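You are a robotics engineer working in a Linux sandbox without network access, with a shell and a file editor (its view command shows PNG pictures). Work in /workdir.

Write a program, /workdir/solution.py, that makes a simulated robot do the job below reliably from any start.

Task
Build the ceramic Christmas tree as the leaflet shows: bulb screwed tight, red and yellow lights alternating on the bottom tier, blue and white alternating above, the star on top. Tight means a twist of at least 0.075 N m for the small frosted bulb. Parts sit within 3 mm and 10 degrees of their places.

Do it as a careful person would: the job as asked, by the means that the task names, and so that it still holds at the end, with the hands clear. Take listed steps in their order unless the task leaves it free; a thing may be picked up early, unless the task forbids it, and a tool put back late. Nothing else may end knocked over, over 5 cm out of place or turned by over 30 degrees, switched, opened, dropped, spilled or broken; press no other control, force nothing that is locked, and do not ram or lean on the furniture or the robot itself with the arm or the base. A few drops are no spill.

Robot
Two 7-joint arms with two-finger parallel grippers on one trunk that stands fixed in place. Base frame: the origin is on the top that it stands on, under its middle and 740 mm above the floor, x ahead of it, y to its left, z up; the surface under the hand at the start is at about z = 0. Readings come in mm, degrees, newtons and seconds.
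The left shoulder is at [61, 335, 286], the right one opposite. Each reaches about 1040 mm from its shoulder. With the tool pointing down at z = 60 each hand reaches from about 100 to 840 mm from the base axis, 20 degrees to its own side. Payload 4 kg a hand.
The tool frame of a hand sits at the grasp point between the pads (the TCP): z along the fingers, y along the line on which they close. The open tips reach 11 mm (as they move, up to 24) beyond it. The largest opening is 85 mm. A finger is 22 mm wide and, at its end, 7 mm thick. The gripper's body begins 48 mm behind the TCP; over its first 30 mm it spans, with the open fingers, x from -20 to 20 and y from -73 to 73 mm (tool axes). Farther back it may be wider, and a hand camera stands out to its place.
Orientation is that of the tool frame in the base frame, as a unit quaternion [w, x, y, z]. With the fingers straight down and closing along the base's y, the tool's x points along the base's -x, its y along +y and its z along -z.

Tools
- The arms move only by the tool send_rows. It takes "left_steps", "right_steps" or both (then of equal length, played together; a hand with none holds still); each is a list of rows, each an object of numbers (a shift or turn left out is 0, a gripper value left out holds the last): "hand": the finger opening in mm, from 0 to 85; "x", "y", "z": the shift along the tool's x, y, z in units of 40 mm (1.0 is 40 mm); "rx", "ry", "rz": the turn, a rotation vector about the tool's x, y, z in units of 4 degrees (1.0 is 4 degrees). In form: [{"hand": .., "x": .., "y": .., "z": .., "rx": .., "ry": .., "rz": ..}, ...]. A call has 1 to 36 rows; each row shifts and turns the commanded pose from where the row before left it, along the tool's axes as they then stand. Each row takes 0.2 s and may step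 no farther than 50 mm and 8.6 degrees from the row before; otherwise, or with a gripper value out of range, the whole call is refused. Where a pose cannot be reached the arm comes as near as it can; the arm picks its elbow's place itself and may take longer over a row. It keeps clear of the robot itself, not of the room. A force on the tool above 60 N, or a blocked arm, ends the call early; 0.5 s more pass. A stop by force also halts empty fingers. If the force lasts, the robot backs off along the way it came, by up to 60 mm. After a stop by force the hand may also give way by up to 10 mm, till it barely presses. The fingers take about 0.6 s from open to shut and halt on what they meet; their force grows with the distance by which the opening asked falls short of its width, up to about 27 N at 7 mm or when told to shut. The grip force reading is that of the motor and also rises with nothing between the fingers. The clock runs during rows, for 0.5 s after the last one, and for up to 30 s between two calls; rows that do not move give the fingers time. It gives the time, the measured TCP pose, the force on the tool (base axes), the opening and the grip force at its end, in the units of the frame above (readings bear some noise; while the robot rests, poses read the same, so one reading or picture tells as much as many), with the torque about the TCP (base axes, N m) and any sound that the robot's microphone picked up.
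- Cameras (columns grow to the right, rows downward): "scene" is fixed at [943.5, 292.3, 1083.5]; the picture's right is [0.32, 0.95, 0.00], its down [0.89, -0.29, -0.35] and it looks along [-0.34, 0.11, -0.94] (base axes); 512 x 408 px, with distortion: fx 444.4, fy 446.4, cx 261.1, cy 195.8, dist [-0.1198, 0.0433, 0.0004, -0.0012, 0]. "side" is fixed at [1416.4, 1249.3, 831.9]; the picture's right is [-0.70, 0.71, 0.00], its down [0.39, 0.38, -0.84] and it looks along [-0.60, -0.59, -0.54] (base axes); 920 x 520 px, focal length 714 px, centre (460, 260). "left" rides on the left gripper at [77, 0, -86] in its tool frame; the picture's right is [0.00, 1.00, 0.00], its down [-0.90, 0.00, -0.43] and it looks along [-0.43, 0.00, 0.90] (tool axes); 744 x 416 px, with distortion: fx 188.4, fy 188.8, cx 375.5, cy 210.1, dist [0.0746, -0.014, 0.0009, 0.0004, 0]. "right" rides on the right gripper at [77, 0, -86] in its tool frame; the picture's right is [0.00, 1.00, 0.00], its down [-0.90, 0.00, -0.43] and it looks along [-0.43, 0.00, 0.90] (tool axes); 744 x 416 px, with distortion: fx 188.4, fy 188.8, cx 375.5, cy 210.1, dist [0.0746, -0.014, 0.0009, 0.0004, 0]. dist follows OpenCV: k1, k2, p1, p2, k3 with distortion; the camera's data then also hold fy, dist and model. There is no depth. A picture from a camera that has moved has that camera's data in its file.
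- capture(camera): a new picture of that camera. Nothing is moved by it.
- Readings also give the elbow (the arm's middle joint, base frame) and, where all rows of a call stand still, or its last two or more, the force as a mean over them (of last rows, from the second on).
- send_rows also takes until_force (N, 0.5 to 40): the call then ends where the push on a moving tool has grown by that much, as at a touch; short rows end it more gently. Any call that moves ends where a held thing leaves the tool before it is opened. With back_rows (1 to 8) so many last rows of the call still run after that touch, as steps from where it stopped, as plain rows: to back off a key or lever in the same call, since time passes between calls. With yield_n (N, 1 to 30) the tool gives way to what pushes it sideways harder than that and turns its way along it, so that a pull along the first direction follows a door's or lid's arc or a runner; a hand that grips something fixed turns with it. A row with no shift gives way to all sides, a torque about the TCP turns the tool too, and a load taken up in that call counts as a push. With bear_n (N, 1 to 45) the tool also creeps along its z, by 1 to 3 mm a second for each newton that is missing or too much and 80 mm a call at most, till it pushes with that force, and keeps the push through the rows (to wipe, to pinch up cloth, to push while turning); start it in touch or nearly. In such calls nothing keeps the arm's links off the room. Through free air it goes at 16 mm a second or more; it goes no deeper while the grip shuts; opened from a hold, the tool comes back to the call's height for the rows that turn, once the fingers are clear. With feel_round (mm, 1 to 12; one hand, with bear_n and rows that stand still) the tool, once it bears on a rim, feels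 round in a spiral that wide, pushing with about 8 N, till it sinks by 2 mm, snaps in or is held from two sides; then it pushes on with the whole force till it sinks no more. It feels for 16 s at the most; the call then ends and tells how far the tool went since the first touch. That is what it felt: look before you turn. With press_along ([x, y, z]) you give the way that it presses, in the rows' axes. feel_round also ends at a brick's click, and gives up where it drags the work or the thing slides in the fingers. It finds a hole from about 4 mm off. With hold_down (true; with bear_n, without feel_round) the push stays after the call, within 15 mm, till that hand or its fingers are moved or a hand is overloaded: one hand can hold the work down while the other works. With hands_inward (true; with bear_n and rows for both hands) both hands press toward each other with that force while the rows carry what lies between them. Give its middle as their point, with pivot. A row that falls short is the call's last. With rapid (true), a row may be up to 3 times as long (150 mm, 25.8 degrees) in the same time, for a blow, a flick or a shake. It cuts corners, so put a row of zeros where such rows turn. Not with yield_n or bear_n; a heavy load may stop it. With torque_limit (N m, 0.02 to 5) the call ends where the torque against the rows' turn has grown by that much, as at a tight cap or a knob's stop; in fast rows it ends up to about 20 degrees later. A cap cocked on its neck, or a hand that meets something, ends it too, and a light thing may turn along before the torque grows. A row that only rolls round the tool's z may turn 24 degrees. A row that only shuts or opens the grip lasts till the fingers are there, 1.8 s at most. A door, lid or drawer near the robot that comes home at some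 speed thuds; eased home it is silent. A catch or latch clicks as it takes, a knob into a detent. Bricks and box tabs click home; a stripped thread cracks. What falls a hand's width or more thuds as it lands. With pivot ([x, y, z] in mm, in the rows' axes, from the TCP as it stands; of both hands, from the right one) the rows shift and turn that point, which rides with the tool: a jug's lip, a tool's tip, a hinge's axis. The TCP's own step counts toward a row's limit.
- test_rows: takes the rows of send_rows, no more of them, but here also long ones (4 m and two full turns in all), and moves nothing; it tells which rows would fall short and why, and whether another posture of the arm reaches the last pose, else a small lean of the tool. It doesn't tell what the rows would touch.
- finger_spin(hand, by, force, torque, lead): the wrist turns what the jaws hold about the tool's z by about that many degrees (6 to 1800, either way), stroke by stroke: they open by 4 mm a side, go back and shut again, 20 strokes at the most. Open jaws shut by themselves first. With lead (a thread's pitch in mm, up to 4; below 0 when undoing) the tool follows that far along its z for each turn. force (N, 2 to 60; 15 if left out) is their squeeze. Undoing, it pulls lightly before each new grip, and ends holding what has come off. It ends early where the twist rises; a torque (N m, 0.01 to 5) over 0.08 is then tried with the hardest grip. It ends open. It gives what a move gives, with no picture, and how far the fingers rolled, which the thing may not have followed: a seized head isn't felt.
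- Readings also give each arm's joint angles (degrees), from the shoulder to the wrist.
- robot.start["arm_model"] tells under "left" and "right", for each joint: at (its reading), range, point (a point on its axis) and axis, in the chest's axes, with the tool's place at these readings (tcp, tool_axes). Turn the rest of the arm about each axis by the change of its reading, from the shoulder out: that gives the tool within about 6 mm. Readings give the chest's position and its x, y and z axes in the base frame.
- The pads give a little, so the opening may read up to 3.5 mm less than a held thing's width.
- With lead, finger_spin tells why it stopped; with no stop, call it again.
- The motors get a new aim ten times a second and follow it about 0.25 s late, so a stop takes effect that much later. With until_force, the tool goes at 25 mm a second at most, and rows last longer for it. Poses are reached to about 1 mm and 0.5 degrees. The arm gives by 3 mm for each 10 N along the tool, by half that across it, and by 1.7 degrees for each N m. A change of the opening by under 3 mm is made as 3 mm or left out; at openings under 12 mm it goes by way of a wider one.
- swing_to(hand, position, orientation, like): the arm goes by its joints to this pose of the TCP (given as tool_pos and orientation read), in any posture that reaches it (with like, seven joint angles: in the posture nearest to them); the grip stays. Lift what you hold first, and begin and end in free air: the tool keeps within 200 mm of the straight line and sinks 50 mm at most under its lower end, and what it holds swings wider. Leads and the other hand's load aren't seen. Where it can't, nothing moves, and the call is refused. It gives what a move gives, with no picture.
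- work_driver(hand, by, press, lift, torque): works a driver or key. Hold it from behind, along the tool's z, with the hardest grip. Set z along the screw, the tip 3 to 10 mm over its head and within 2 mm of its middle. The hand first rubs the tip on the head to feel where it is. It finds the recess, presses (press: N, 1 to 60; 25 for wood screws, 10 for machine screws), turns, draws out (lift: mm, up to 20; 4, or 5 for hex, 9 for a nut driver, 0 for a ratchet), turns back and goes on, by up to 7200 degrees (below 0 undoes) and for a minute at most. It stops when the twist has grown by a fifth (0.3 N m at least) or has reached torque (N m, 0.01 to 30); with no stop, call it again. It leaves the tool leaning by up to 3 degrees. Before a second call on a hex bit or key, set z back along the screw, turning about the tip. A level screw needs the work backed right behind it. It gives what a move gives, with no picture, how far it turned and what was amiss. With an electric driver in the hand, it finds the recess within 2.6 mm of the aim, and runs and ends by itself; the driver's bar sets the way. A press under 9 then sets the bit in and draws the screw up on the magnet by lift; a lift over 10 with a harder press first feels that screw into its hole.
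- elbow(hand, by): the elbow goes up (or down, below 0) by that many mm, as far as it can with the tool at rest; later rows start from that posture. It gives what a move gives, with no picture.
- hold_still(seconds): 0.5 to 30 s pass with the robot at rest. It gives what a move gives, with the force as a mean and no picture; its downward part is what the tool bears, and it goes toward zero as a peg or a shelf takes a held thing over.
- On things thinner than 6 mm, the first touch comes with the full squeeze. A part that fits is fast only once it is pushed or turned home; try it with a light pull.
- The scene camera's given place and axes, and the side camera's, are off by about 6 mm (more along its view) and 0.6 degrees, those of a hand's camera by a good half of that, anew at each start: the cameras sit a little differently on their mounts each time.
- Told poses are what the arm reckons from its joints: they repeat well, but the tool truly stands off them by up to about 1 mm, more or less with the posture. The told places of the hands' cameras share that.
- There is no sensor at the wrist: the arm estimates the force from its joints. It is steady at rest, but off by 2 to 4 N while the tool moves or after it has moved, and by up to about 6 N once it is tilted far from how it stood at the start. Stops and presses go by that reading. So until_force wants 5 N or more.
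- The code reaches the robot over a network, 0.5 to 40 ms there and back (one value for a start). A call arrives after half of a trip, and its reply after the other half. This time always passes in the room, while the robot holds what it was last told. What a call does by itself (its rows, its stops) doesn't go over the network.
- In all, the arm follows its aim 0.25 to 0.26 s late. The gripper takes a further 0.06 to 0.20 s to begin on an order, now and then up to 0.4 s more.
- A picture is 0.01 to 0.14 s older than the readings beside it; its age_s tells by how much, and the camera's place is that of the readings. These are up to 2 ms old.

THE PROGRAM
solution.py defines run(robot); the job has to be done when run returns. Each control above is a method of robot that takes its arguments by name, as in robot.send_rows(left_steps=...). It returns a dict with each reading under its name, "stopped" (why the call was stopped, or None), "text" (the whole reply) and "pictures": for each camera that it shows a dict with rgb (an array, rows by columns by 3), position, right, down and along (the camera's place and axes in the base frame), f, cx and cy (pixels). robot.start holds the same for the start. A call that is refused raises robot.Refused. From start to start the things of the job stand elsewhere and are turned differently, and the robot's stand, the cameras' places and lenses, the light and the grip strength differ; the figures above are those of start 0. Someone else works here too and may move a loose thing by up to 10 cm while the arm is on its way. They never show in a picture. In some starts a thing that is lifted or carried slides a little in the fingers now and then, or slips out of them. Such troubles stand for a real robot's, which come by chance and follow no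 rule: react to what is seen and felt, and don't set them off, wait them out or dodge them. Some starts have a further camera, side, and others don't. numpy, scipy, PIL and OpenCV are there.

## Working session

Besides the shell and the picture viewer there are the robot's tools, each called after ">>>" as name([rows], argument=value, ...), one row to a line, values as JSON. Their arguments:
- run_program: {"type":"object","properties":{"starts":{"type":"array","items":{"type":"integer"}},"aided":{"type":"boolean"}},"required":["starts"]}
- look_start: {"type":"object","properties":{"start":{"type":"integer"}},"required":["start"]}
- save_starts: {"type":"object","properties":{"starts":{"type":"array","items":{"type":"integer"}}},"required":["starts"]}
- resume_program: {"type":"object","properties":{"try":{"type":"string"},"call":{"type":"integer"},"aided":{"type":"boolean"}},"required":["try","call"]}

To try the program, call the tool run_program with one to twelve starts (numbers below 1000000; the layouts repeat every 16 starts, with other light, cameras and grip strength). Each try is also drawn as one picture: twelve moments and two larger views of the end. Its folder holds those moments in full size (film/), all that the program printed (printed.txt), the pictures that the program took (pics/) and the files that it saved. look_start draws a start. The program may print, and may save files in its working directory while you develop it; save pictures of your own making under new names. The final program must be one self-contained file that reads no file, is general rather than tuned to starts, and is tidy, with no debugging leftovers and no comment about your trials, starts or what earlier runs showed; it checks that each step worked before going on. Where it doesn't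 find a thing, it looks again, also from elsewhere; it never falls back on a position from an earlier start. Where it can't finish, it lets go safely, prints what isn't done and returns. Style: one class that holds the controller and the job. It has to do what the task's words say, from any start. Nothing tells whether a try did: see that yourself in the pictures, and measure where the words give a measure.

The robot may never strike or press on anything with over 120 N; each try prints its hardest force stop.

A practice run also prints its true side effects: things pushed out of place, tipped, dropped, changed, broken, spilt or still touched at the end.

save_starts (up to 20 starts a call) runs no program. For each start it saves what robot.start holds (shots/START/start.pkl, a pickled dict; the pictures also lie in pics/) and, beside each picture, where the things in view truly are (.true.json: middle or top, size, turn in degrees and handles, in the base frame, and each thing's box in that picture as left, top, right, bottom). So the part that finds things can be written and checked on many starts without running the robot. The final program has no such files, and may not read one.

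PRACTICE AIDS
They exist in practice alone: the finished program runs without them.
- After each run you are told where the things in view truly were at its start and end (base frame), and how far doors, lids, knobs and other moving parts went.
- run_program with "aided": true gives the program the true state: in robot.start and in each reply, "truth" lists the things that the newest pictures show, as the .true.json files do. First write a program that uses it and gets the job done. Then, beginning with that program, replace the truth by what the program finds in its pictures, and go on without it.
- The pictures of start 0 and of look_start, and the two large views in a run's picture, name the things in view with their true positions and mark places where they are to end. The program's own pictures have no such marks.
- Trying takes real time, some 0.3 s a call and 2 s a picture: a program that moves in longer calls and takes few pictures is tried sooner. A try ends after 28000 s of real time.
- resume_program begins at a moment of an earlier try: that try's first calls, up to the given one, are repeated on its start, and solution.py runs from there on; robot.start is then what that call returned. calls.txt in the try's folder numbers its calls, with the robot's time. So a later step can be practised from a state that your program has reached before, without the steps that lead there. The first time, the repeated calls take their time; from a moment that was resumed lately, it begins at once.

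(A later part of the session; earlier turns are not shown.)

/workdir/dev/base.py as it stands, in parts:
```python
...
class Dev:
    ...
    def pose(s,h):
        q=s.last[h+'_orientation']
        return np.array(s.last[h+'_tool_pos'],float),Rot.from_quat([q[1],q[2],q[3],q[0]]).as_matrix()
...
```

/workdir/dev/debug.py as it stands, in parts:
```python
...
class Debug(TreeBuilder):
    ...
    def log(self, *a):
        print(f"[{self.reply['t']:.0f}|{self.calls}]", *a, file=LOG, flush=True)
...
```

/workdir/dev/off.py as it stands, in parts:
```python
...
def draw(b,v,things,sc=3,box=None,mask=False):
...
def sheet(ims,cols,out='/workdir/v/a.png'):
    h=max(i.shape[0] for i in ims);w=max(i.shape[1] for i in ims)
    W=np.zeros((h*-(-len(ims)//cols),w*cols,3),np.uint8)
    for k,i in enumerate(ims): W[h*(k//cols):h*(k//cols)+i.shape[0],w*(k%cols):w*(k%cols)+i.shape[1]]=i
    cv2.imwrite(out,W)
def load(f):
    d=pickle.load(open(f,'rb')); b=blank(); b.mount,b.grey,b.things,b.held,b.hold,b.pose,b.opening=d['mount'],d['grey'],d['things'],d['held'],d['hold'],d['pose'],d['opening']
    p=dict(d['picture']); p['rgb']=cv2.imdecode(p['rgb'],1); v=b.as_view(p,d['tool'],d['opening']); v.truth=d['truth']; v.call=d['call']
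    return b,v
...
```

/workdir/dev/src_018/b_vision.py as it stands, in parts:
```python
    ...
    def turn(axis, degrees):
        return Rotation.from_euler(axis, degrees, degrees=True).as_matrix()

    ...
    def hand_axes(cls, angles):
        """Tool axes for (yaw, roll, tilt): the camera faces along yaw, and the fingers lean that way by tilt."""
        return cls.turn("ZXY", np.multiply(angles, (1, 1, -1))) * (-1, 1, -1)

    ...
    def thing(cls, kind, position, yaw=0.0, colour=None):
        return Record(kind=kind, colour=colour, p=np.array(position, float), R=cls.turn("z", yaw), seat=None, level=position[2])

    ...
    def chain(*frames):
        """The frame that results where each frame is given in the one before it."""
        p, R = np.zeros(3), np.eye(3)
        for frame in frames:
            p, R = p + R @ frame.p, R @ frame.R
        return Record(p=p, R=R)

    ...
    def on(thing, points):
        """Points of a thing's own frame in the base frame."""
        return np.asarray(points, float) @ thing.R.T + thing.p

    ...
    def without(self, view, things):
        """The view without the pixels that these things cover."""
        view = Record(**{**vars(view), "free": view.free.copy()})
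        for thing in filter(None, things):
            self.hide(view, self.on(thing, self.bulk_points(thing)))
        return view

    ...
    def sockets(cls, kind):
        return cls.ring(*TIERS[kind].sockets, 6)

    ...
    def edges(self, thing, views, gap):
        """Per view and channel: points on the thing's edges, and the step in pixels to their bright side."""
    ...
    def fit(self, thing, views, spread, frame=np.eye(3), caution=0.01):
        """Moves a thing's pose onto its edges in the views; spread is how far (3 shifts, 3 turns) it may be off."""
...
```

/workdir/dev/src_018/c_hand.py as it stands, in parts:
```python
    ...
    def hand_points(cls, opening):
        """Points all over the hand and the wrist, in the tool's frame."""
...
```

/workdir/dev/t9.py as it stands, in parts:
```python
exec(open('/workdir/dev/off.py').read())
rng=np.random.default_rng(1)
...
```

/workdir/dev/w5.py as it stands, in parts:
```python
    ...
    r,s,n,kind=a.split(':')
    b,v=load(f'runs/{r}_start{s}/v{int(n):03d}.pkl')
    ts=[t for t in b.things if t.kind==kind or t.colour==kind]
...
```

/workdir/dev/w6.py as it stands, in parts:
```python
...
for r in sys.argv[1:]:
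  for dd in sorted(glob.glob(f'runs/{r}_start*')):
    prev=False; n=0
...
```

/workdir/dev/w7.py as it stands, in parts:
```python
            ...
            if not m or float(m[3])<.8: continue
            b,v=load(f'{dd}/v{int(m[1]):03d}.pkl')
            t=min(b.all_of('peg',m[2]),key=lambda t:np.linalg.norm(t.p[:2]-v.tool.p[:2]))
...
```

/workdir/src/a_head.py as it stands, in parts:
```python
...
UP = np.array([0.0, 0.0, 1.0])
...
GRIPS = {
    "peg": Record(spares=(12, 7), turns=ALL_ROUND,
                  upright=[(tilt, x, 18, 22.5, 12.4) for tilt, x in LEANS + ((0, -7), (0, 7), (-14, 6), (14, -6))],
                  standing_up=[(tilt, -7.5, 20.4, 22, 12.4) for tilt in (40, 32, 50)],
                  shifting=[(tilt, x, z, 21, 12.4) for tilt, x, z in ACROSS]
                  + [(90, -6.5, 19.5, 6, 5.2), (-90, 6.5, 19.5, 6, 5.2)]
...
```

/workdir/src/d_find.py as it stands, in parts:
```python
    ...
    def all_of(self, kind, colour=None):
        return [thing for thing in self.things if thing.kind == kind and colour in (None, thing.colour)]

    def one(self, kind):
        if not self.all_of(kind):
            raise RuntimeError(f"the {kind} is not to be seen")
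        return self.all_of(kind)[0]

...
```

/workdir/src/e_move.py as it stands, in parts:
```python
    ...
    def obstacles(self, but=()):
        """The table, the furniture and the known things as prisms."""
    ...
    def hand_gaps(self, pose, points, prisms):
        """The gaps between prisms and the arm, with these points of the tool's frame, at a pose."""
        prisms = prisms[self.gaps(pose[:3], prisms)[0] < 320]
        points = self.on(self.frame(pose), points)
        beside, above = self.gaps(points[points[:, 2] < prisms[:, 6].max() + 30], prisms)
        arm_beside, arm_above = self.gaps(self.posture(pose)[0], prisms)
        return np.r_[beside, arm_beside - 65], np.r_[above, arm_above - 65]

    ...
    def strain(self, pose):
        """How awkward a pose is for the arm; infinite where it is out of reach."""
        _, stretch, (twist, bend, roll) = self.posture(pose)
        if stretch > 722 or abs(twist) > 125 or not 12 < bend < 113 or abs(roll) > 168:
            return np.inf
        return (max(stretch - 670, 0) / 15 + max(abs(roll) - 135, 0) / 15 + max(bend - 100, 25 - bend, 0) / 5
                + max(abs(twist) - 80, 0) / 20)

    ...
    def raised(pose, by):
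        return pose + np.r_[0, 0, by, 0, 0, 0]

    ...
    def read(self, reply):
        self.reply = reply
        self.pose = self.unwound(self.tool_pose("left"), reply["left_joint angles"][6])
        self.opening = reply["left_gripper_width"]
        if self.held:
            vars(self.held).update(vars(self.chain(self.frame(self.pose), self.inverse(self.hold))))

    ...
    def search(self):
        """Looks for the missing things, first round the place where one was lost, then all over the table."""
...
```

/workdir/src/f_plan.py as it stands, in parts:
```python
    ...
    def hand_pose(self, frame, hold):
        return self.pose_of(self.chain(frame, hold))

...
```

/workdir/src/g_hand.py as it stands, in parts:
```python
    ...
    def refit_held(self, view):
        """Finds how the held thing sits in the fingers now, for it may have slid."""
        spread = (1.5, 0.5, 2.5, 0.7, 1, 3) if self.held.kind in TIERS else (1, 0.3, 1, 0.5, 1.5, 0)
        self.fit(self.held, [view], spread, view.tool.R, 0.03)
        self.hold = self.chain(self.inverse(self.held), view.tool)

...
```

```bash
cd /workdir && grep -B8 -A4 TROUBLE runs/019_start13/log.txt | cut -c1-200 | head -60; echo; grep -B6 -A3 TROUBLE runs/019_start31/log.txt | cut -c1-200 | head -20
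```

```text
[32|27] CALIB True [2.88, 0.4, 0.57, -0.06, -0.26, -0.05]
[32|27] STOCK 11 missing [] cpu 28 ['medium [623.7 266.9   0. ] 0.79']
[73|37] CALIB True [2.19, -0.21, 0.48, -0.18, -0.13, -0.03]
[73|37] PICK bulb [455.4 680.   11. ] lying pose [465. 639.  28. -77.   0. -40.] cost 3.0 open 35.6
[79|40]   v15 refit bulb seen 0.18/0.2 d [0. 0. 0.] [0. 0. 0.] 
[79|40] TROUBLE the bulb isn't where it was [465.1 638.5  82.6 -77.5   0.2 -39.9] j [ 13.  51.  44. 105.  14.  30. -98.]
[87|49] STOCK 3 missing [] cpu 1 ['bulb [448.6 773.3  11. ] 1.00']
[87|49] PICK bulb [448.6 773.3  11. ] lying pose [446. 739.  28. -94.   0.  -0.] cost 0.8 open 35.6
[90|51]   v19 refit bulb seen 1.00/3.1 d [-1.  -0.4  0. ] [-0.   0.   1.1] 
[102|59]   v20 held bulb seen 0.96/1.9 d [ 0.2 -0.   0.6] [-0.   0.5  0. ]  w 21.1
--
[446|256]   v56 refit medium seen 0.77/1.9 d [-0.4  0.2 -0.1] [0. 0. 0.] err [-0.   0.3  0.3] truetilt 0
[446|256]   insert medium [481. 459. 130. 151.   0.  13.] j [-10.  34.   0.  90.  10.  66.  36.]
[450|258]     poke at [ 0.1 -0.  -0.6] False
[452|261]   v57 confirm whitepeg seen 0.93/2.9 d [-0.5  0.2  0. ] err [-0.3  0.7  0.3] truetilt 0
[452|261] PICK whitepeg [704.8 665.4   0. ]  pose [702. 667.  41. 150.  -0. -24.] cost 2.3 open 24.4
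[458|265]   v58 refit whitepeg seen 1.00/3.6 d [-0.   0.1  0. ] [0. 0. 0.] err [-0.3  0.5  0. ] truetilt 0
[469|273]   v59 held whitepeg seen 0.90/1.9 d [ 0.9 -0.   0.6] [0.1 0.7 0. ] err [0.1 0.7 0.3] truetilt 0 w 12.0
[469|273]   v59 refit medium seen 0.38/0.6 d [0. 0. 0.] [0. 0. 0.] err [-1.   0.3  0.3] truetilt 0
[469|273] TROUBLE the base isn't where it was [ 523.1  389.6  152.1 -269.9    0.   -24.2] j [-40.  40. -30.  90.  -5.  60. 108.]
[478|282] STOCK 3 missing [] cpu 2 []
[486|283] STOP stopped in row 25 (left hand): the held thing left the tool; the commanded pose is now the measured one [-2.2, -0.2, 1.1] [526.7 655.1 165.3 -67.8   0.1  -8.2]
[486|283] SOUND heard: thud
[487|284] TROUBLE the peg slipped out of the fingers [526.6 655.2 165.2 -67.8   0.1  -8.2] j [-12.  44.  36.  75. -18.  65. -66.]
[491|290] STOCK 3 missing [] cpu 1 ['whitepeg [486.2 581.    6.2] 1.00']
[527|317] STOCK 11 missing [] cpu 3 []
[527|317] TROUBLE the tree is not to be seen [ 562.7  691.4  164.1 -269.9    0.2   -8.1] j [-42.  54.  -9.  48.   1.  83. 126.]
[569|344] STOCK 11 missing [] cpu 3 []
[569|344] TROUBLE the tree is not to be seen [ 536.9  715.5  163.9 -239.9    0.    -8. ] j [-54.  53. -29.  56.  15.  76.  92.]
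[607|369] STOCK 11 missing [] cpu 2 []
[607|369] TROUBLE the tree is not to be seen [ 567.6  682.   164.6 -269.9   -0.1   -8. ] j [-39.  53.  -2.  50.  -5.  82. 128.]
[649|396] STOCK 11 missing [] cpu 3 []
[649|396] TROUBLE the tree is not to be seen [ 555.2  696.7  165.3 -240.     0.    -8. ] j [-53.  53. -31.  56.  17.  76.  89.]
[688|421] STOCK 11 missing [] cpu 4 []
[688|421] TROUBLE the tree is not to be seen [ 566.8  732.8  164.4 -239.8    0.3   -8.1] j [-46.  56. -10.  44.   1.  82. 100.]
[728|447] STOCK 11 missing [] cpu 3 []
[728|447] TROUBLE the tree is not to be seen [ 567.   689.   165.  -270.1    0.1   -7.9] j [-42.  54.  -9.  48.   1.  83. 126.]
[768|472] STOCK 11 missing [] cpu 3 []
[768|472] TROUBLE the tree is not to be seen [ 541.8  734.1  164.4 -209.8   -0.1   -8. ] j [-54.  51. -24.  58.  12.  71.  65.]
[809|500] STOCK 11 missing [] cpu 4 []
[809|500] TROUBLE the tree is not to be seen [ 543.8  755.5  165.2 -239.8    0.    -7.8] j [-49.  56. -12.  45.   2.  82. 101.]
[851|526] STOCK 11 missing [] cpu 3 []
[851|526] TROUBLE the tree is not to be seen [ 533.8  740.4  165.3 -240.     0.    -8. ] j [-49.  52. -11.  52.   1.  78. 102.]
[895|554] STOCK 11 missing [] cpu 3 []
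[895|554] TROUBLE the tree is not to be seen [ 540.9  737.8  166.1 -240.    -0.1   -7.6] j [-47.  52.  -7.  51.  -2.  78. 103.]
[936|580] STOCK 11 missing [] cpu 3 []
[936|580] TROUBLE the tree is not to be seen [ 565.5  689.   163.4 -239.9   -0.    -8.3] j [-52.  54. -32.  55.  18.  77.  87.]
[976|605] STOCK 11 missing [] cpu 3 []
[976|605] TROUBLE the tree is not to be seen [ 535.4  700.1  164.  -239.9   -0.1   -7.9] j [-57.  53. -37.  60.  21.  75.  87.]
[1013|630] STOCK 11 missing [] cpu 3 []
[1013|630] TROUBLE the tree is not to be seen [ 548.6  751.8  164.8 -240.2   -0.3   -8.1] j [-47.  55.  -8.  45.  -2.  81. 103.]
[1018|631] END cpu 135

[454|237]   v51 refit whitepeg seen 1.00/3.3 d [-0.2  0.1  0. ] [0. 0. 0.] err [-0.6  1.5  0. ] truetilt 0
[466|245]   v52 held whitepeg seen 0.87/1.6 d [ 0.7 -0.   0.3] [ 0.1  0.5 -0. ] err [ 0.3 -0.3 -0.6] truetilt 0 w 12.4
[466|245]   v52 refit medium seen 0.80/1.1 d [-2.  -1.2  0.4] [0.  0.  1.4] err [-1.7  0.2  0.9] truetilt 0
[466|245]   insert medium [518. 419. 130.  91.   0. -23.] j [-55.  50. -56.  88.  18.  65.  92.]
[471|247]     poke at [ 0.2 -0.3 -1.3] False
[473|250]   v53 confirm whitepeg seen 1.00/3.3 d [ 0.6 -0.3  0. ] err [-0.6  0.2  0.9] truetilt 0
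[473|250] TROUBLE the peg offers no grip [ 518.5  418.5  172.9 -269.2   -0.1  -22.9] j [-56.  48. -57.  87.  17.  66.  90.]
[484|258] STOCK 3 missing [] cpu 1 ['whitepeg [565.7 521.5   6.2] 0.76']
[484|258] PICK bluepeg [624.3 530.4   0. ]  pose [624. 530.  40.  75.   0.  -0.] cost 0.8 open 24.4
[492|262]   v57 refit bluepeg seen 1.00/2.3 d [-0.2 -0.5  0. ] [0. 0. 0.] err [0.1 0.9 0. ] truetilt 0
[501|269]   v58 held bluepeg seen 0.99/2.0 d [-0.4 -0.1  0.2] [ 0.  -0.9  0. ] err [ 0.5  0.6 -0.4] truetilt 0 w 12.4
[501|269]   v58 refit tray seen 1.00/3.0 d [-0.3 -0.   0. ] [0.  0.  0.1] 
[501|269]   insert tray [661. 592.  50.  75.   0.  -1.] j [-23.  60.   1.  52.  -0.  69. 129.]
[505|271]     poke at [-0.3 -0.6  2.2] False
[507|274]   v59 confirm bluepeg seen 1.00/2.8 d [-0.  -0.1  0. ] err [ 0.3  1.4 -1. ] truetilt 0
[507|274] TROUBLE the peg offers no grip [ 660.7  591.4   97.1 -285.     0.1   -0.7] j [-24.  59.   0.  50.  -0.  72. 129.]
[515|282] STOCK 3 missing [] cpu 1 ['whitepeg [464.7 485.3   6.2] 0.64']
[515|282] TROUBLE the peg offers no grip [ 519.   530.8  164.  -254.8    0.    -7.7] j [-27.  35.   2.  86. -10.  61. 108.]
[522|289] STOCK 3 missing [] cpu 1 ['whitepeg [397.5 512.    0. ] 1.00']
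[522|289] TROUBLE the peg offers no grip [ 433.3  494.9  164.9 -254.8   -0.1   -8.1] j [-30.  24.   1. 105. -10.  53. 111.]
```

```bash
cd /workdir && export OMP_NUM_THREADS=1; cat > dev/w12.py <<'E'
exec(open('/workdir/dev/off.py').read())
ims=[]
for a in sys.argv[1:]:
    r,s,n,kind=a.split(':')
    b,v=load(f'runs/{r}_start{s}/v{int(n):03d}.pkl')
    ts=[t for t in b.things if t.kind in kind.split(',') or t.colour==kind] if kind!='all' else b.things
    im=draw(b,v,ts,2,(172,8,572,408)); cv2.putText(im,a,(5,25),0,.8,(0,255,255),2); ims.append(im)
sheet(ims,2)
E
python3 dev/w12.py 019:4:84:star,top 019:4:85:star 019:13:59:medium 019:13:61:large
```

```text
(no output)
```

View /workdir/v/a.png

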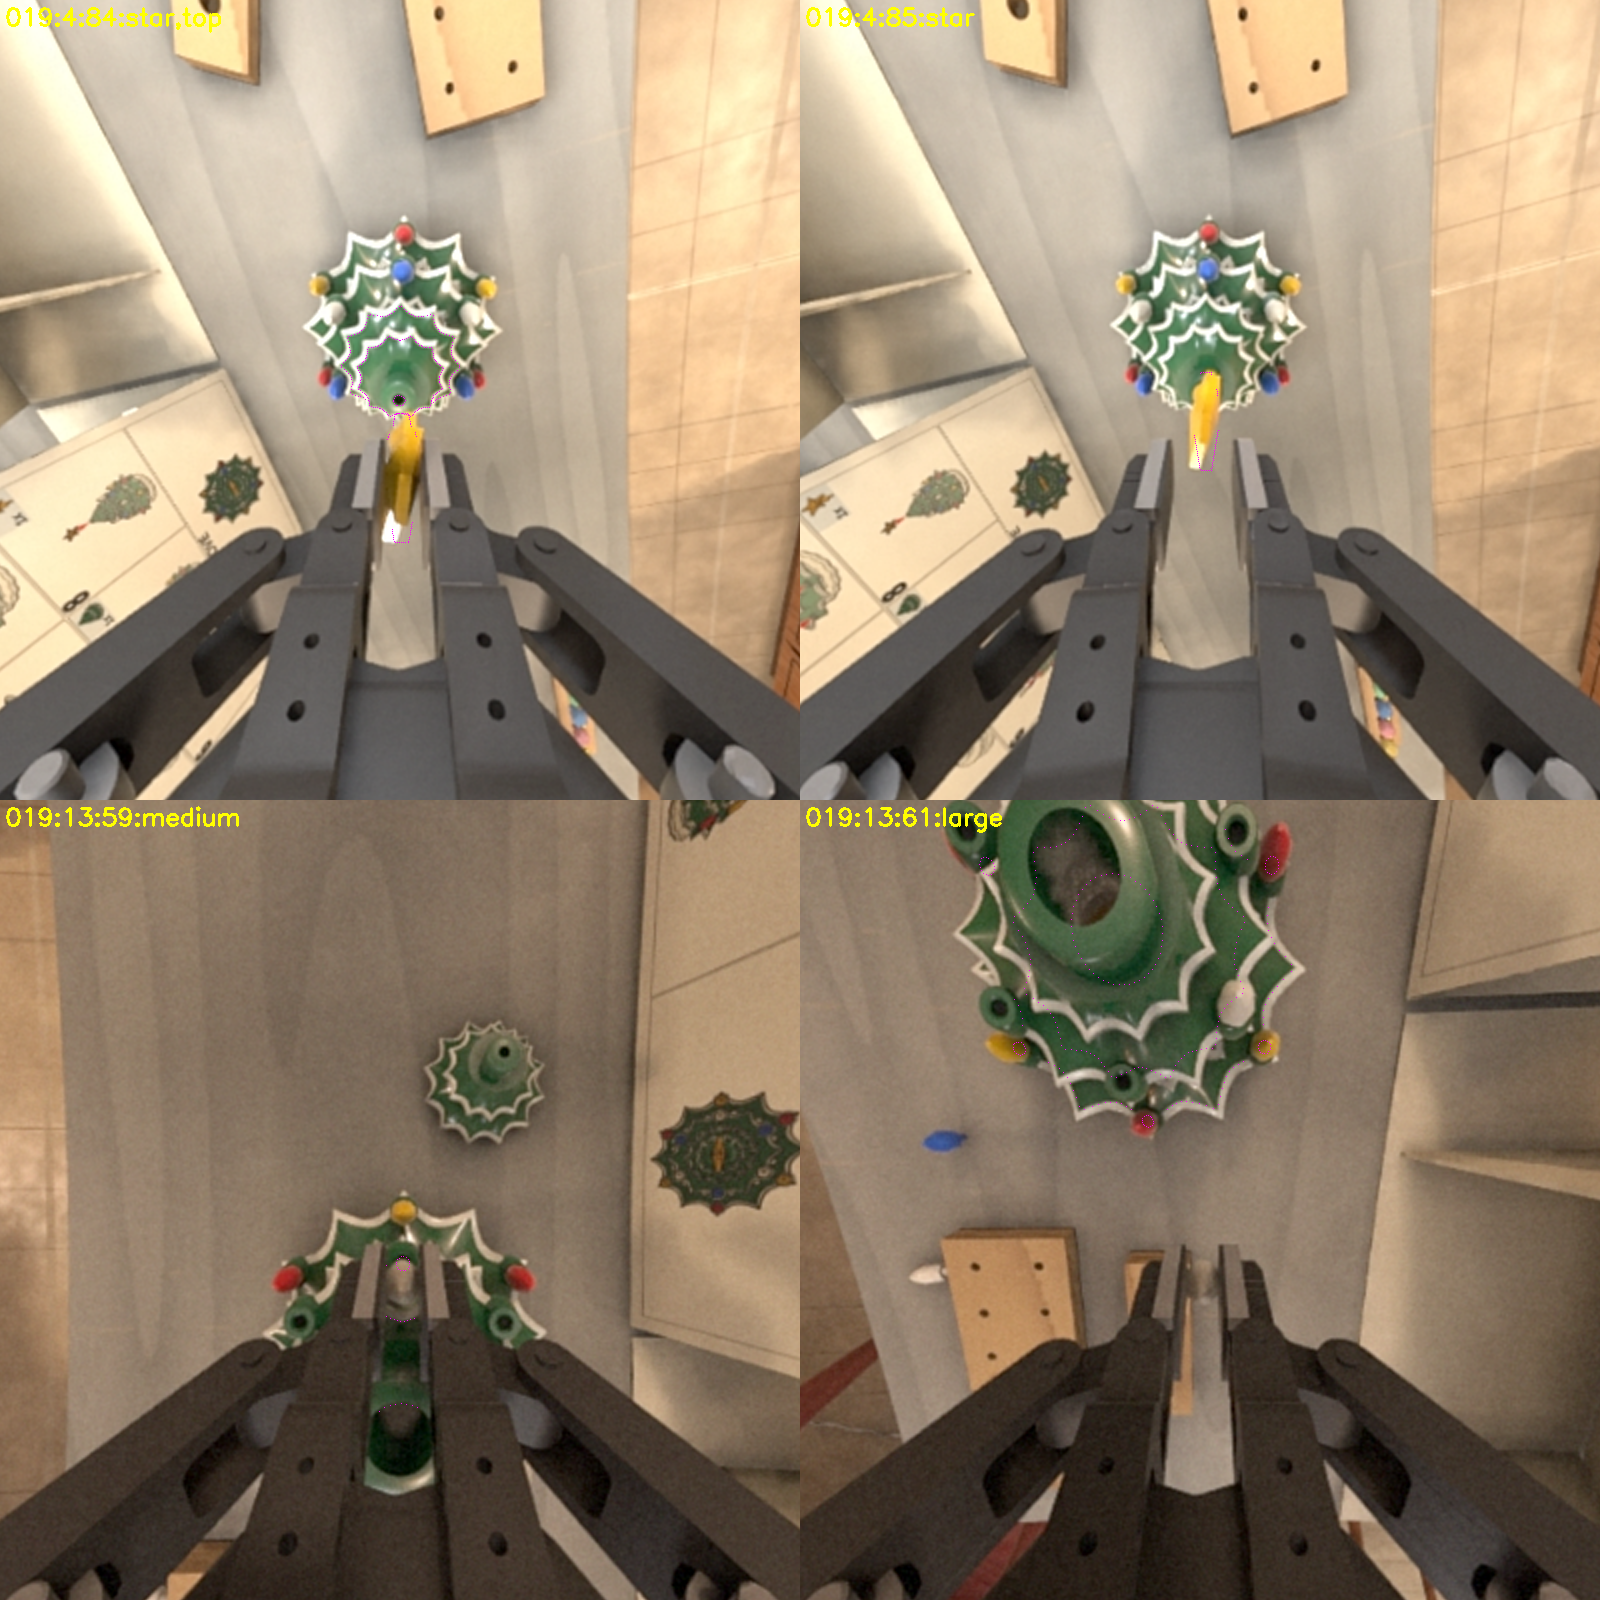

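```bash
cd /workdir && export OMP_NUM_THREADS=1; cat > dev/w13.py <<'E'
exec(open('/workdir/dev/off.py').read())
import re,copy
from collections import defaultdict
data=[]
for dd in sorted(sum((glob.glob(f'runs/{r}_start*') for r in sys.argv[1:]),[])):
    L=open(dd+'/log.txt').read().split('\n')
    for i,l in enumerate(L):
        m=re.search(r'v(\d+) held (\w+)peg',l)
        if not m or 'insert' not in L[i+2] or 'tray' in L[i+2]: continue
        c=next((re.search(r'v(\d+) confirm',x) for x in L[i+3:i+30] if 'confirm' in x),None)
        pokes=0
        for x in L[i+3:]:
            if 'confirm' in x: break
            pokes+='poke' in x
        if not c: continue
        b,v=load(f'{dd}/v{int(m[1]):03d}.pkl'); h=b.held; host=b.one(L[i+2].split('insert')[1].split()[0])
        T2=pickle.load(open(f'{dd}/v{int(c[1]):03d}.pkl','rb'))['truth']
        near=lambda T:min([t for t in T if m[2]+' peg' in t['name']],key=lambda t:np.linalg.norm(b.on(h,18*UP)-t['centre']),default=None)
        t1,t2=near(v.truth),near(T2)
        if not t1 or not t2 or np.linalg.norm(np.subtract(t1['centre'],t2['centre'])[:2])>8: continue
        k=np.linalg.norm(b.on(host,b.sockets(host.kind))-h.p,axis=1).argmin()
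        data.append(dict(f=f'{dd}/v{int(m[1]):03d}.pkl',host=host.kind,k=k,true=np.subtract(t2['centre'],t1['centre'])[:2],pokes=pokes,tilt=b.pose[5],colour=m[2],tt=t1['tilt']))
pickle.dump(data,open('/tmp/ins.pkl','wb'))
for host in ('large','medium'):
    D=[d for d in data if d['host']==host]; print(host,len(D),np.bincount([d['pokes'] for d in D]))
E
python3 dev/w13.py 019; cat > dev/w14.py <<'E'
exec(open('/workdir/dev/off.py').read())
from collections import defaultdict
data=pickle.load(open('/tmp/ins.pkl','rb'))
acc=defaultdict(list)
for d in data:
    b,v=load(d['f']); h=b.held; host=b.one(d['host'])
    ax=b.turn('z',b.pose[3])[:2,:2]
    H={'0':h.p.copy()}; b.refit_held(v); H['fit']=h.p.copy(); H['half']=(H['0']+H['fit'])/2
    sock=lambda t:b.on(t,b.sockets(t.kind)[d['k']])
    S={'0':sock(host)}
    vv=b.without(v,[b.held]+b.load(host)[1:])
    n=sum(len(e[2]) for e in b.edges(host,[vv],1))
    for name,sp,c in (('fit',(2,2,.5,0,0,3),.01),('tight',(1,1,0.3,0,0,1),.1),('noz',(1.5,1.5,0,0,0,1.5),.03)):
        f=Record(**vars(host)); f.p=np.r_[host.p[:2],host.level]; b.fit(f,[vv],sp,caution=c); S[name]=sock(f)
    S['half']=(S['0']+S['noz'])/2
    g=(d['host'],'neg' if d['tilt']<-18 else 'pos' if d['tilt']>18 else 'mid')
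    acc[g,'n'].append((n,f.seen))
    for a in H:
        for s in S: acc[g,a+'/'+s].append(((S[s]-H[a])[:2]-d['true'])@ax)
for k in sorted(acc):
    A=np.array(acc[k])
    if k[1]=='n': print(k,len(A),np.percentile(A,[0,25,50],axis=0).T.tolist())
    else: print(k,'mean',A.mean(0),'std',A.std(0),'rms %.2f'%np.sqrt((A**2).sum(1).mean()))
E
python3 dev/w14.py
```

```text
large 72 [ 0 71  1]
medium 63 [ 0 60  2  1]
(('large', 'mid'), '0/0') mean [ 0.6  -0.01] std [0.89 0.94] rms 1.43
(('large', 'mid'), '0/fit') mean [0.46 0.06] std [0.67 0.64] rms 1.03
(('large', 'mid'), '0/half') mean [0.51 0.02] std [0.78 0.74] rms 1.19
(('large', 'mid'), '0/noz') mean [0.41 0.06] std [0.74 0.65] rms 1.07
(('large', 'mid'), '0/tight') mean [0.45 0.04] std [0.74 0.67] rms 1.10
(('large', 'mid'), 'fit/0') mean [ 0.19 -0.  ] std [0.78 0.91] rms 1.22
(('large', 'mid'), 'fit/fit') mean [0.04 0.07] std [0.55 0.59] rms 0.81
(('large', 'mid'), 'fit/half') mean [0.09 0.03] std [0.66 0.7 ] rms 0.96
(('large', 'mid'), 'fit/noz') mean [-0.    0.07] std [0.62 0.6 ] rms 0.86
(('large', 'mid'), 'fit/tight') mean [0.04 0.05] std [0.62 0.62] rms 0.88
(('large', 'mid'), 'half/0') mean [ 0.4  -0.01] std [0.81 0.92] rms 1.29
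(('large', 'mid'), 'half/fit') mean [0.25 0.07] std [0.57 0.6 ] rms 0.87
(('large', 'mid'), 'half/half') mean [0.3  0.03] std [0.68 0.71] rms 1.03
(('large', 'mid'), 'half/noz') mean [0.21 0.06] std [0.64 0.61] rms 0.91
(('large', 'mid'), 'half/tight') mean [0.25 0.05] std [0.64 0.64] rms 0.94
(('large', 'mid'), 'n') 66 [[30.0, 57.0, 99.5], [0.7487185061708753, 0.9541160790601246, 0.972357684159106]]
(('large', 'neg'), '0/0') mean [ 0.41 -0.12] std [0.61 0.61] rms 0.96
(('large', 'neg'), '0/fit') mean [-0.46 -0.29] std [0.67 0.57] rms 1.04
(('large', 'neg'), '0/half') mean [ 0.02 -0.24] std [0.56 0.57] rms 0.83
(('large', 'neg'), '0/noz') mean [-0.38 -0.36] std [0.6  0.56] rms 0.97
(('large', 'neg'), '0/tight') mean [-0.24 -0.26] std [0.53 0.56] rms 0.84
(('large', 'neg'), 'fit/0') mean [ 0.62 -0.03] std [0.61 0.63] rms 1.07
(('large', 'neg'), 'fit/fit') mean [-0.25 -0.2 ] std [0.61 0.6 ] rms 0.91
(('large', 'neg'), 'fit/half') mean [ 0.23 -0.14] std [0.55 0.59] rms 0.85
(('large', 'neg'), 'fit/noz') mean [-0.17 -0.26] std [0.57 0.58] rms 0.87
(('large', 'neg'), 'fit/tight') mean [-0.03 -0.16] std [0.52 0.59] rms 0.80
(('large', 'neg'), 'half/0') mean [ 0.52 -0.07] std [0.56 0.62] rms 0.98
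(('large', 'neg'), 'half/fit') mean [-0.36 -0.24] std [0.6  0.58] rms 0.94
(('large', 'neg'), 'half/half') mean [ 0.12 -0.19] std [0.51 0.57] rms 0.80
(('large', 'neg'), 'half/noz') mean [-0.27 -0.31] std [0.54 0.56] rms 0.88
(('large', 'neg'), 'half/tight') mean [-0.13 -0.21] std [0.47 0.57] rms 0.78
(('large', 'neg'), 'n') 5 [[8.0, 16.0, 19.0], [nan, nan, nan]]
(('large', 'pos'), '0/0') mean [-1.19  0.58] std [0. 0.] rms 1.32
(('large', 'pos'), '0/fit') mean [-0.01  0.77] std [0. 0.] rms 0.77
(('large', 'pos'), '0/half') mean [-0.59  0.68] std [0. 0.] rms 0.90
(('large', 'pos'), '0/noz') mean [0.01 0.78] std [0. 0.] rms 0.78
(('large', 'pos'), '0/tight') mean [-0.12  0.84] std [0. 0.] rms 0.85
(('large', 'pos'), 'fit/0') mean [-2.23  0.2 ] std [0. 0.] rms 2.24
(('large', 'pos'), 'fit/fit') mean [-1.04  0.39] std [0. 0.] rms 1.11
(('large', 'pos'), 'fit/half') mean [-1.63  0.3 ] std [0. 0.] rms 1.66
(('large', 'pos'), 'fit/noz') mean [-1.03  0.4 ] std [0. 0.] rms 1.10
(('large', 'pos'), 'fit/tight') mean [-1.16  0.46] std [0. 0.] rms 1.25
(('large', 'pos'), 'half/0') mean [-1.71  0.39] std [0. 0.] rms 1.75
(('large', 'pos'), 'half/fit') mean [-0.53  0.58] std [0. 0.] rms 0.78
(('large', 'pos'), 'half/half') mean [-1.11  0.49] std [0. 0.] rms 1.21
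(('large', 'pos'), 'half/noz') mean [-0.51  0.59] std [0. 0.] rms 0.78
(('large', 'pos'), 'half/tight') mean [-0.64  0.65] std [0. 0.] rms 0.91
(('large', 'pos'), 'n') 1 [[120.0, 120.0, 120.0], [0.7862724995458646, 0.7862724995458646, 0.7862724995458646]]
(('medium', 'mid'), '0/0') mean [ 0.09 -0.05] std [1.35 1.01] rms 1.69
(('medium', 'mid'), '0/fit') mean [-0.18 -0.1 ] std [0.96 0.65] rms 1.18
(('medium', 'mid'), '0/half') mean [-0.09 -0.08] std [1.1 0.7] rms 1.31
(('medium', 'mid'), '0/noz') mean [-0.27 -0.1 ] std [0.95 0.63] rms 1.18
(('medium', 'mid'), '0/tight') mean [-0.03 -0.08] std [1.12 0.62] rms 1.29
(('medium', 'mid'), 'fit/0') mean [ 0.32 -0.07] std [0.99 0.99] rms 1.44
(('medium', 'mid'), 'fit/fit') mean [ 0.05 -0.12] std [0.56 0.55] rms 0.80
(('medium', 'mid'), 'fit/half') mean [ 0.14 -0.09] std [0.72 0.65] rms 0.98
(('medium', 'mid'), 'fit/noz') mean [-0.04 -0.12] std [0.6  0.54] rms 0.82
(('medium', 'mid'), 'fit/tight') mean [ 0.2  -0.09] std [0.76 0.54] rms 0.95
(('medium', 'mid'), 'half/0') mean [ 0.2  -0.06] std [1.13 0.99] rms 1.52
(('medium', 'mid'), 'half/fit') mean [-0.07 -0.11] std [0.69 0.6 ] rms 0.92
(('medium', 'mid'), 'half/half') mean [ 0.03 -0.08] std [0.85 0.67] rms 1.08
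(('medium', 'mid'), 'half/noz') mean [-0.15 -0.11] std [0.7  0.58] rms 0.93
(('medium', 'mid'), 'half/tight') mean [ 0.09 -0.09] std [0.88 0.57] rms 1.06
(('medium', 'mid'), 'n') 33 [[31.0, 44.0, 49.0], [0.4489821342054805, 0.7510002551224667, 0.8371643356136795]]
(('medium', 'neg'), '0/0') mean [ 0.54 -0.48] std [1.4  1.63] rms 2.27
(('medium', 'neg'), '0/fit') mean [-0.47 -0.15] std [1.12 0.83] rms 1.48
(('medium', 'neg'), '0/half') mean [ 0.08 -0.32] std [1.18 1.06] rms 1.62
(('medium', 'neg'), '0/noz') mean [-0.39 -0.17] std [1.09 0.88] rms 1.46
(('medium', 'neg'), '0/tight') mean [-0.19 -0.26] std [1.07 0.98] rms 1.48
(('medium', 'neg'), 'fit/0') mean [ 0.6  -0.46] std [1.38 1.64] rms 2.27
(('medium', 'neg'), 'fit/fit') mean [-0.41 -0.13] std [0.99 0.85] rms 1.37
(('medium', 'neg'), 'fit/half') mean [ 0.14 -0.3 ] std [1.14 1.08] rms 1.60
(('medium', 'neg'), 'fit/noz') mean [-0.33 -0.15] std [1.03 0.89] rms 1.41
(('medium', 'neg'), 'fit/tight') mean [-0.13 -0.24] std [1.08 1.02] rms 1.51
(('medium', 'neg'), 'half/0') mean [ 0.57 -0.47] std [1.27 1.63] rms 2.20
(('medium', 'neg'), 'half/fit') mean [-0.44 -0.14] std [0.9  0.83] rms 1.31
(('medium', 'neg'), 'half/half') mean [ 0.11 -0.31] std [1.01 1.07] rms 1.51
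(('medium', 'neg'), 'half/noz') mean [-0.36 -0.16] std [0.9  0.88] rms 1.32
(('medium', 'neg'), 'half/tight') mean [-0.16 -0.25] std [0.92 1.  ] rms 1.38
(('medium', 'neg'), 'n') 21 [[17.0, 22.0, 27.0], [0.45181248629869625, 0.7361718039167053, 0.8599100675887292]]
(('medium', 'pos'), '0/0') mean [0.21 2.01] std [1.76 1.59] rms 3.12
(('medium', 'pos'), '0/fit') mean [0.36 0.14] std [0.52 0.57] rms 0.86
(('medium', 'pos'), '0/half') mean [0.29 1.16] std [1.06 1.03] rms 1.90
(('medium', 'pos'), '0/noz') mean [0.38 0.32] std [0.54 0.62] rms 0.96
(('medium', 'pos'), '0/tight') mean [0.5  1.15] std [0.8  1.28] rms 1.96
(('medium', 'pos'), 'fit/0') mean [0.14 2.11] std [1.6  1.63] rms 3.11
(('medium', 'pos'), 'fit/fit') mean [0.3  0.24] std [0.48 0.57] rms 0.83
(('medium', 'pos'), 'fit/half') mean [0.23 1.26] std [0.91 1.06] rms 1.90
(('medium', 'pos'), 'fit/noz') mean [0.31 0.41] std [0.5  0.63] rms 0.95
(('medium', 'pos'), 'fit/tight') mean [0.44 1.25] std [0.67 1.31] rms 1.98
(('medium', 'pos'), 'half/0') mean [0.18 2.06] std [1.67 1.61] rms 3.11
(('medium', 'pos'), 'half/fit') mean [0.33 0.19] std [0.46 0.56] rms 0.82
(('medium', 'pos'), 'half/half') mean [0.26 1.21] std [0.97 1.04] rms 1.89
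(('medium', 'pos'), 'half/noz') mean [0.34 0.37] std [0.48 0.62] rms 0.93
(('medium', 'pos'), 'half/tight') mean [0.47 1.2 ] std [0.71 1.29] rms 1.96
(('medium', 'pos'), 'n') 9 [[167.0, 177.0, 182.0], [0.6500797270976025, 0.711304266199386, 0.7498074919585651]]
```

```bash
cd /workdir && export OMP_NUM_THREADS=1; python3 - <<'E'
exec(open('/workdir/dev/off.py').read())
b,v=load('runs/019_start31/v053.pkl')
peg=min(b.all_of('peg'),key=lambda t:np.linalg.norm(t.p[:2]-(397,512)))
pr=b.obstacles([peg])
print(peg.p,[(t.kind,t.colour,t.p.round()) for t in b.things if np.linalg.norm(t.p-peg.p)<170])
for st in GRIPS['peg'].upright:
    tilt,x,z,along,w=st; axes=b.hand_axes((0,0,tilt)); R=[]
    for turn in range(0,360,5):
        hold=b.chain(b.thing(None,(0,0,0),turn),Record(p=along*UP-axes@(x,0,z),R=axes)); pose=b.hand_pose(peg,hold)
        be,ab=b.hand_gaps(pose,b.hand_points(19),pr); room=np.maximum(be-1.5,2.5*ab)
        R.append((round(room.min(),1),round(pose[3]),round(max(b.strain(pose),b.strain(b.raised(pose,55))),1)))
    print(st[:2],sorted(R)[::-1][:5])
E
grep -h "PICK whitepeg \[39" runs/01*/log.txt | head
```

```text
[397.45 511.56   0.  ] [('base', None, array([517., 467.,   1.])), ('large', None, array([517., 466.,  33.])), ('medium', None, array([517., 466.,  79.])), ('bulb', None, array([517., 467.,  42.])), ('peg', 'red', array([456., 430.,  43.])), ('peg', 'red', array([516., 537.,  43.])), ('peg', 'yellow', array([455., 501.,  43.])), ('peg', 'white', array([397., 512.,   0.]))]
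(0, 0) [(np.float64(-10.1), 180, 0.0), (np.float64(-11.0), 145, 0.0), (np.float64(-11.0), -145, 0.0), (np.float64(-11.5), 175, 0.0), (np.float64(-11.5), -175, 0.0)]
(-14, -2) [(np.float64(-18.1), 65, np.float64(2.0)), (np.float64(-18.1), -65, 0.0), (np.float64(-19.3), 70, np.float64(1.8)), (np.float64(-19.3), -70, 0.0), (np.float64(-19.9), 60, np.float64(2.2))]
(14, 2) [(np.float64(-1.6), -155, 0.0), (np.float64(-3.6), -160, 0.0), (np.float64(-5.2), -150, 0.0), (np.float64(-7.9), -145, 0.0), (np.float64(-9.2), -130, 0.0)]
(-24, -4) [(np.float64(-7.0), 55, inf), (np.float64(-9.6), 50, inf), (np.float64(-10.0), 60, inf), (np.float64(-11.3), -50, np.float64(0.1)), (np.float64(-11.3), -55, 0.0)]
(-32, -4) [(np.float64(-5.2), 60, inf), (np.float64(-5.9), 55, inf), (np.float64(-9.0), 65, inf), (np.float64(-9.0), 50, inf), (np.float64(-12.5), 70, inf)]
(24, 4) [(np.float64(-6.5), -125, 0.0), (np.float64(-9.0), -130, 0.0), (np.float64(-10.0), -120, 0.0), (np.float64(-11.3), 120, 0.0), (np.float64(-11.3), -160, 0.0)]
(32, 4) [(np.float64(-5.2), -120, 0.0), (np.float64(-5.9), -125, 0.0), (np.float64(-9.0), -115, 0.0), (np.float64(-9.0), -130, 0.0), (np.float64(-12.5), -110, 0.0)]
(0, -7) [(np.float64(-4.5), -175, 0.0), (np.float64(-5.3), 180, 0.0), (np.float64(-5.3), -145, 0.0), (np.float64(-5.6), -170, 0.0), (np.float64(-6.0), -150, 0.0)]
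(0, 7) [(np.float64(-16.7), 145, 0.0), (np.float64(-16.7), -145, 0.0), (np.float64(-17.1), 180, 0.0), (np.float64(-18.1), 150, 0.0), (np.float64(-18.1), 140, 0.0)]
(-14, 6) [(np.float64(-14.8), 65, np.float64(2.0)), (np.float64(-14.8), -65, 0.0), (np.float64(-16.0), 60, inf), (np.float64(-16.0), -60, 0.0), (np.float64(-16.7), 70, np.float64(1.8))]
(14, -6) [(np.float64(-6.4), -160, 0.0), (np.float64(-8.0), -125, 0.0), (np.float64(-8.5), -155, 0.0), (np.float64(-9.0), -130, 0.0), (np.float64(-11.3), 120, 0.0)]
[359|172] PICK whitepeg [397.3 511.3   0. ]  pose [ 404.  513.   40. -165.    0.   -0.] cost 5.5 open 24.4
```

```bash
cd /workdir && for s in 10 22 18 4; do echo == $s; grep -B3 -A3 TROUBLE runs/019_start$s/log.txt | cut -c1-190 | head -16; done; grep -h -E "feel short|elbow|SOUND" runs/019_start*/log.txt | cut -c1-150 | head -30
```

```text
== 10
[304|144]   v32 refit yellowpeg seen 1.00/2.5 d [0.3 0.4 0. ] [0. 0. 0.] err [-0.7  0.1  0. ] truetilt 0
[319|153]   v33 held yellowpeg seen 0.95/1.5 d [ 0.8 -0.1  0.8] [ 0.  -0.6 -0. ] err [-0.9  0.4 -0.3] truetilt 0 w 11.9
[319|153]   v33 refit large seen 0.50/1.3 d [0. 0. 0.] [0. 0. 0.] err [-0.3 -0.7 -0. ] truetilt 0
[319|153] TROUBLE the base isn't where it was [526.5 495.7 106.2 -59.3  -0.  -23.9] j [   7.   45.   22.   86.    8.   60. -114.]
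[327|161] STOCK 3 missing [] cpu 3 []
[333|164]   v37 held yellowpeg seen 0.97/1.5 d [-0.4 -0.1  0. ] [-0.  -0.4 -0. ] err [-1.2 -0.1 -0.3] truetilt 1 w 11.9
[333|164]   v37 refit large seen 0.83/1.9 d [-0.7  1.   0.9] [0.  0.  0.4] err [-1.2  0.8  0.4] truetilt 0
--
[432|235]   v50 confirm redpeg seen 1.00/2.5 d [0.5 0.3 0. ] err [-0.9 -0.7  0.4] truetilt 0
[432|235] PICK medium [608.2 249.1   0. ]  pose [ 608.  249.   68. -173.    0.   -0.] cost 0.2 open 58.8
[434|237]   v51 refit medium seen 0.18/0.3 d [0. 0. 0.] [0. 0. 0.] err [-68.8  26.1   0. ] truetilt 0
[434|237] TROUBLE the medium isn't where it was [ 608.4  248.9  123.3 -172.8   -0.     0.1] j [  8.  43.  -1.  78.   1.  59. -16.]
[439|244] STOCK 3 missing [] cpu 4 ['medium [676.  222.8   0. ] 0.92']
[439|244] PICK medium [676.  222.8   0. ]  pose [ 676.  223.   68. -173.    0.   -0.] cost 0.1 open 58.8
[445|246]   v55 refit medium seen 0.82/2.0 d [0.1 0.  0.2] [ 0.   0.  -0.1] err [-0.9 -0.1  0.2] truetilt 0
== 22
[573|326]     poke at [ 1.1 -0.   0.4] False
[576|329]   v68 confirm bluepeg seen 1.00/2.8 d [ 1.3 -0.3  0. ] err [-1.  -0.3 -0.6] truetilt 0
[576|329] PICK bluepeg [711.3 848.2   0. ]  pose [708. 847.  41.  15.   0.  24.] cost 7.6 open 24.4
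[576|329] TROUBLE there is no clear way for the hand [ 564.1  500.8  170.6 -105.2   -0.   -13.6] j [ 17.  39.  48.  90. -22.  54. -41.]
[578|330] PICK bluepeg [711.3 848.2   0. ]  pose [708. 846.  41.  30.   0.  24.] cost 8.3 open 24.4
[589|334]     elbow 438.0 445.0 [708. 846. 154.  30.   0.  24.]
[590|336]   v69 refit bluepeg seen 1.00/2.8 d [0.4 0.9 0. ] [0. 0. 0.] err [ 0.7 -0.9  0. ] truetilt 0
== 18
[385|203] PICK medium [617.2 296.3   0. ]  pose [ 617.  296.   68. -133.    0.   -0.] cost 0.3 open 58.8
[387|205]   v44 refit medium seen 0.79/1.7 d [-0.3 -0.4 -0.1] [ 0.   0.  -0.1] err [-0.1 -1.1 -0.1] truetilt 0
[395|210] STOP stopped in row 4 (left hand): the held thing left the tool; the commanded pose is now the measured one [-0.5, 0.6, 3.5] [ 616.   295.9  170.5 -133.3    0.1    0. ]
[396|211] TROUBLE the medium slipped out of the fingers [ 616.2  295.7  170.3 -133.3    0.2   -0.1] j [ 11.  40.  14.  75. -10.  66. -43.]
[402|218] STOCK 3 missing [] cpu 3 ['medium [613.7 295.4   0. ] 0.95']
[402|218] PICK medium [613.7 295.4   0. ]  pose [ 614.  295.   68. -130.    0.   -0.] cost 0.3 open 58.8
[407|220]   v48 refit medium seen 0.78/1.7 d [-0.3 -0.3 -0.1] [ 0.   0.  -0.1] err [ 0.4 -0.8 -0.1] truetilt 0
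== 4
[277|132] PICK large [498.8  64.3   0. ]  pose [499.  64.  68. 130.   0.  -0.] cost 0.0 open 72
[283|135]   v31 refit large seen 0.85/2.1 d [ 0.  -0.1  0. ] [ 0.   0.  -0.2] err [ 0.8  1.3 -0.5] truetilt 0
[291|140] STOP stopped in row 4 (left hand): the held thing left the tool; the commanded pose is now the measured one [0.1, -1.1, -0.5] [ 497.5   64.7  172.8 -229.4   -0.3   -0. ]
[292|141] TROUBLE the large slipped out of the fingers [ 497.5   64.3  172.8 -229.4   -0.3   -0. ] j [ 20.  36. -18.  84.  12.  62.   8.]
[298|148] STOCK 3 missing [] cpu 4 ['large [499.4  64.3  -0. ] 0.91']
[298|148] PICK large [499.4  64.3  -0. ]  pose [499.  64.  68. 130.   0.  -0.] cost 0.1 open 72
[303|150]   v35 refit large seen 0.84/2.1 d [-0.1 -0.   0. ] [ 0.   0.  -0.1] err [ 0.3  0.3 -0.5] truetilt 0
--
[678|410]   insert top [ 550.  448.  226. -104.   -0.    0.] j [-24.  30. -18.  76.  10.  75. -70.]
[683|412]     poke at [ 0.   0.3 -0.8] False
[686|415]   v85 confirm star seen 0.46/0.8 d [0.3 0.9 0. ] 
[686|415] TROUBLE the star doesn't stand in its place [ 550.2  448.5  268.1 -104.3   -0.5    0.1] j [-25.  30. -19.  75.  10.  77. -70.]
[688|416] SOUND heard: thud, thud, thud
[689|417] SOUND heard: crash
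[694|425] STOCK 3 missing [('star', None)] cpu 1 []
[741|461] STOCK 11 missing [('star', None)] cpu 1 []
[348|175]     feel short [-1.6 -0.4 -0.3] [-0.1, 0.9, 0.8] False
[481|266]     feel short [ 0.7 -0.9 -1.1] [-0.6, 1.3, 0.6] False
[486|283] SOUND heard: thud
[292|136]     feel short [-0.8  0.7 -1.2] [-0.2, 1.5, 2.7] False
[411|222]     feel short [ 0.3  1.9 -0.3] [-0.6, 1.6, 2.7] False
[602|353]     feel short [ 0.8 -1.5 -0.2] [0.1, 1.1, 1.4] False
[212|79]     feel short [-0.4 -1.8 -0.1] [-0.9, -0.7, 1.6] False
[589|334]     elbow 438.0 445.0 [708. 846. 154.  30.   0.  24.]
[120|62]     elbow 426.0 443.9 [ 702.  191.   81. -271.   -0.  -50.]
[394|203]     elbow 438.0 443.1 [ 685.  570.   71. -259.    0.   40.]
[250|102]     feel short [-0.1  1.8  0.3] [0.1, 0.9, -2.6] False
[688|416] SOUND heard: thud, thud, thud
[689|417] SOUND heard: crash
[401|210]     elbow 413.0 421.1 [700. 495.  78. -89.  -0. -58.]
[410|217]     elbow 420.1 424.9 [700. 495.  73. -90.  -0. -58.]
[575|334]     feel short [-1.2  0.9  0.2] [0.5, -0.4, -0.9] False
```

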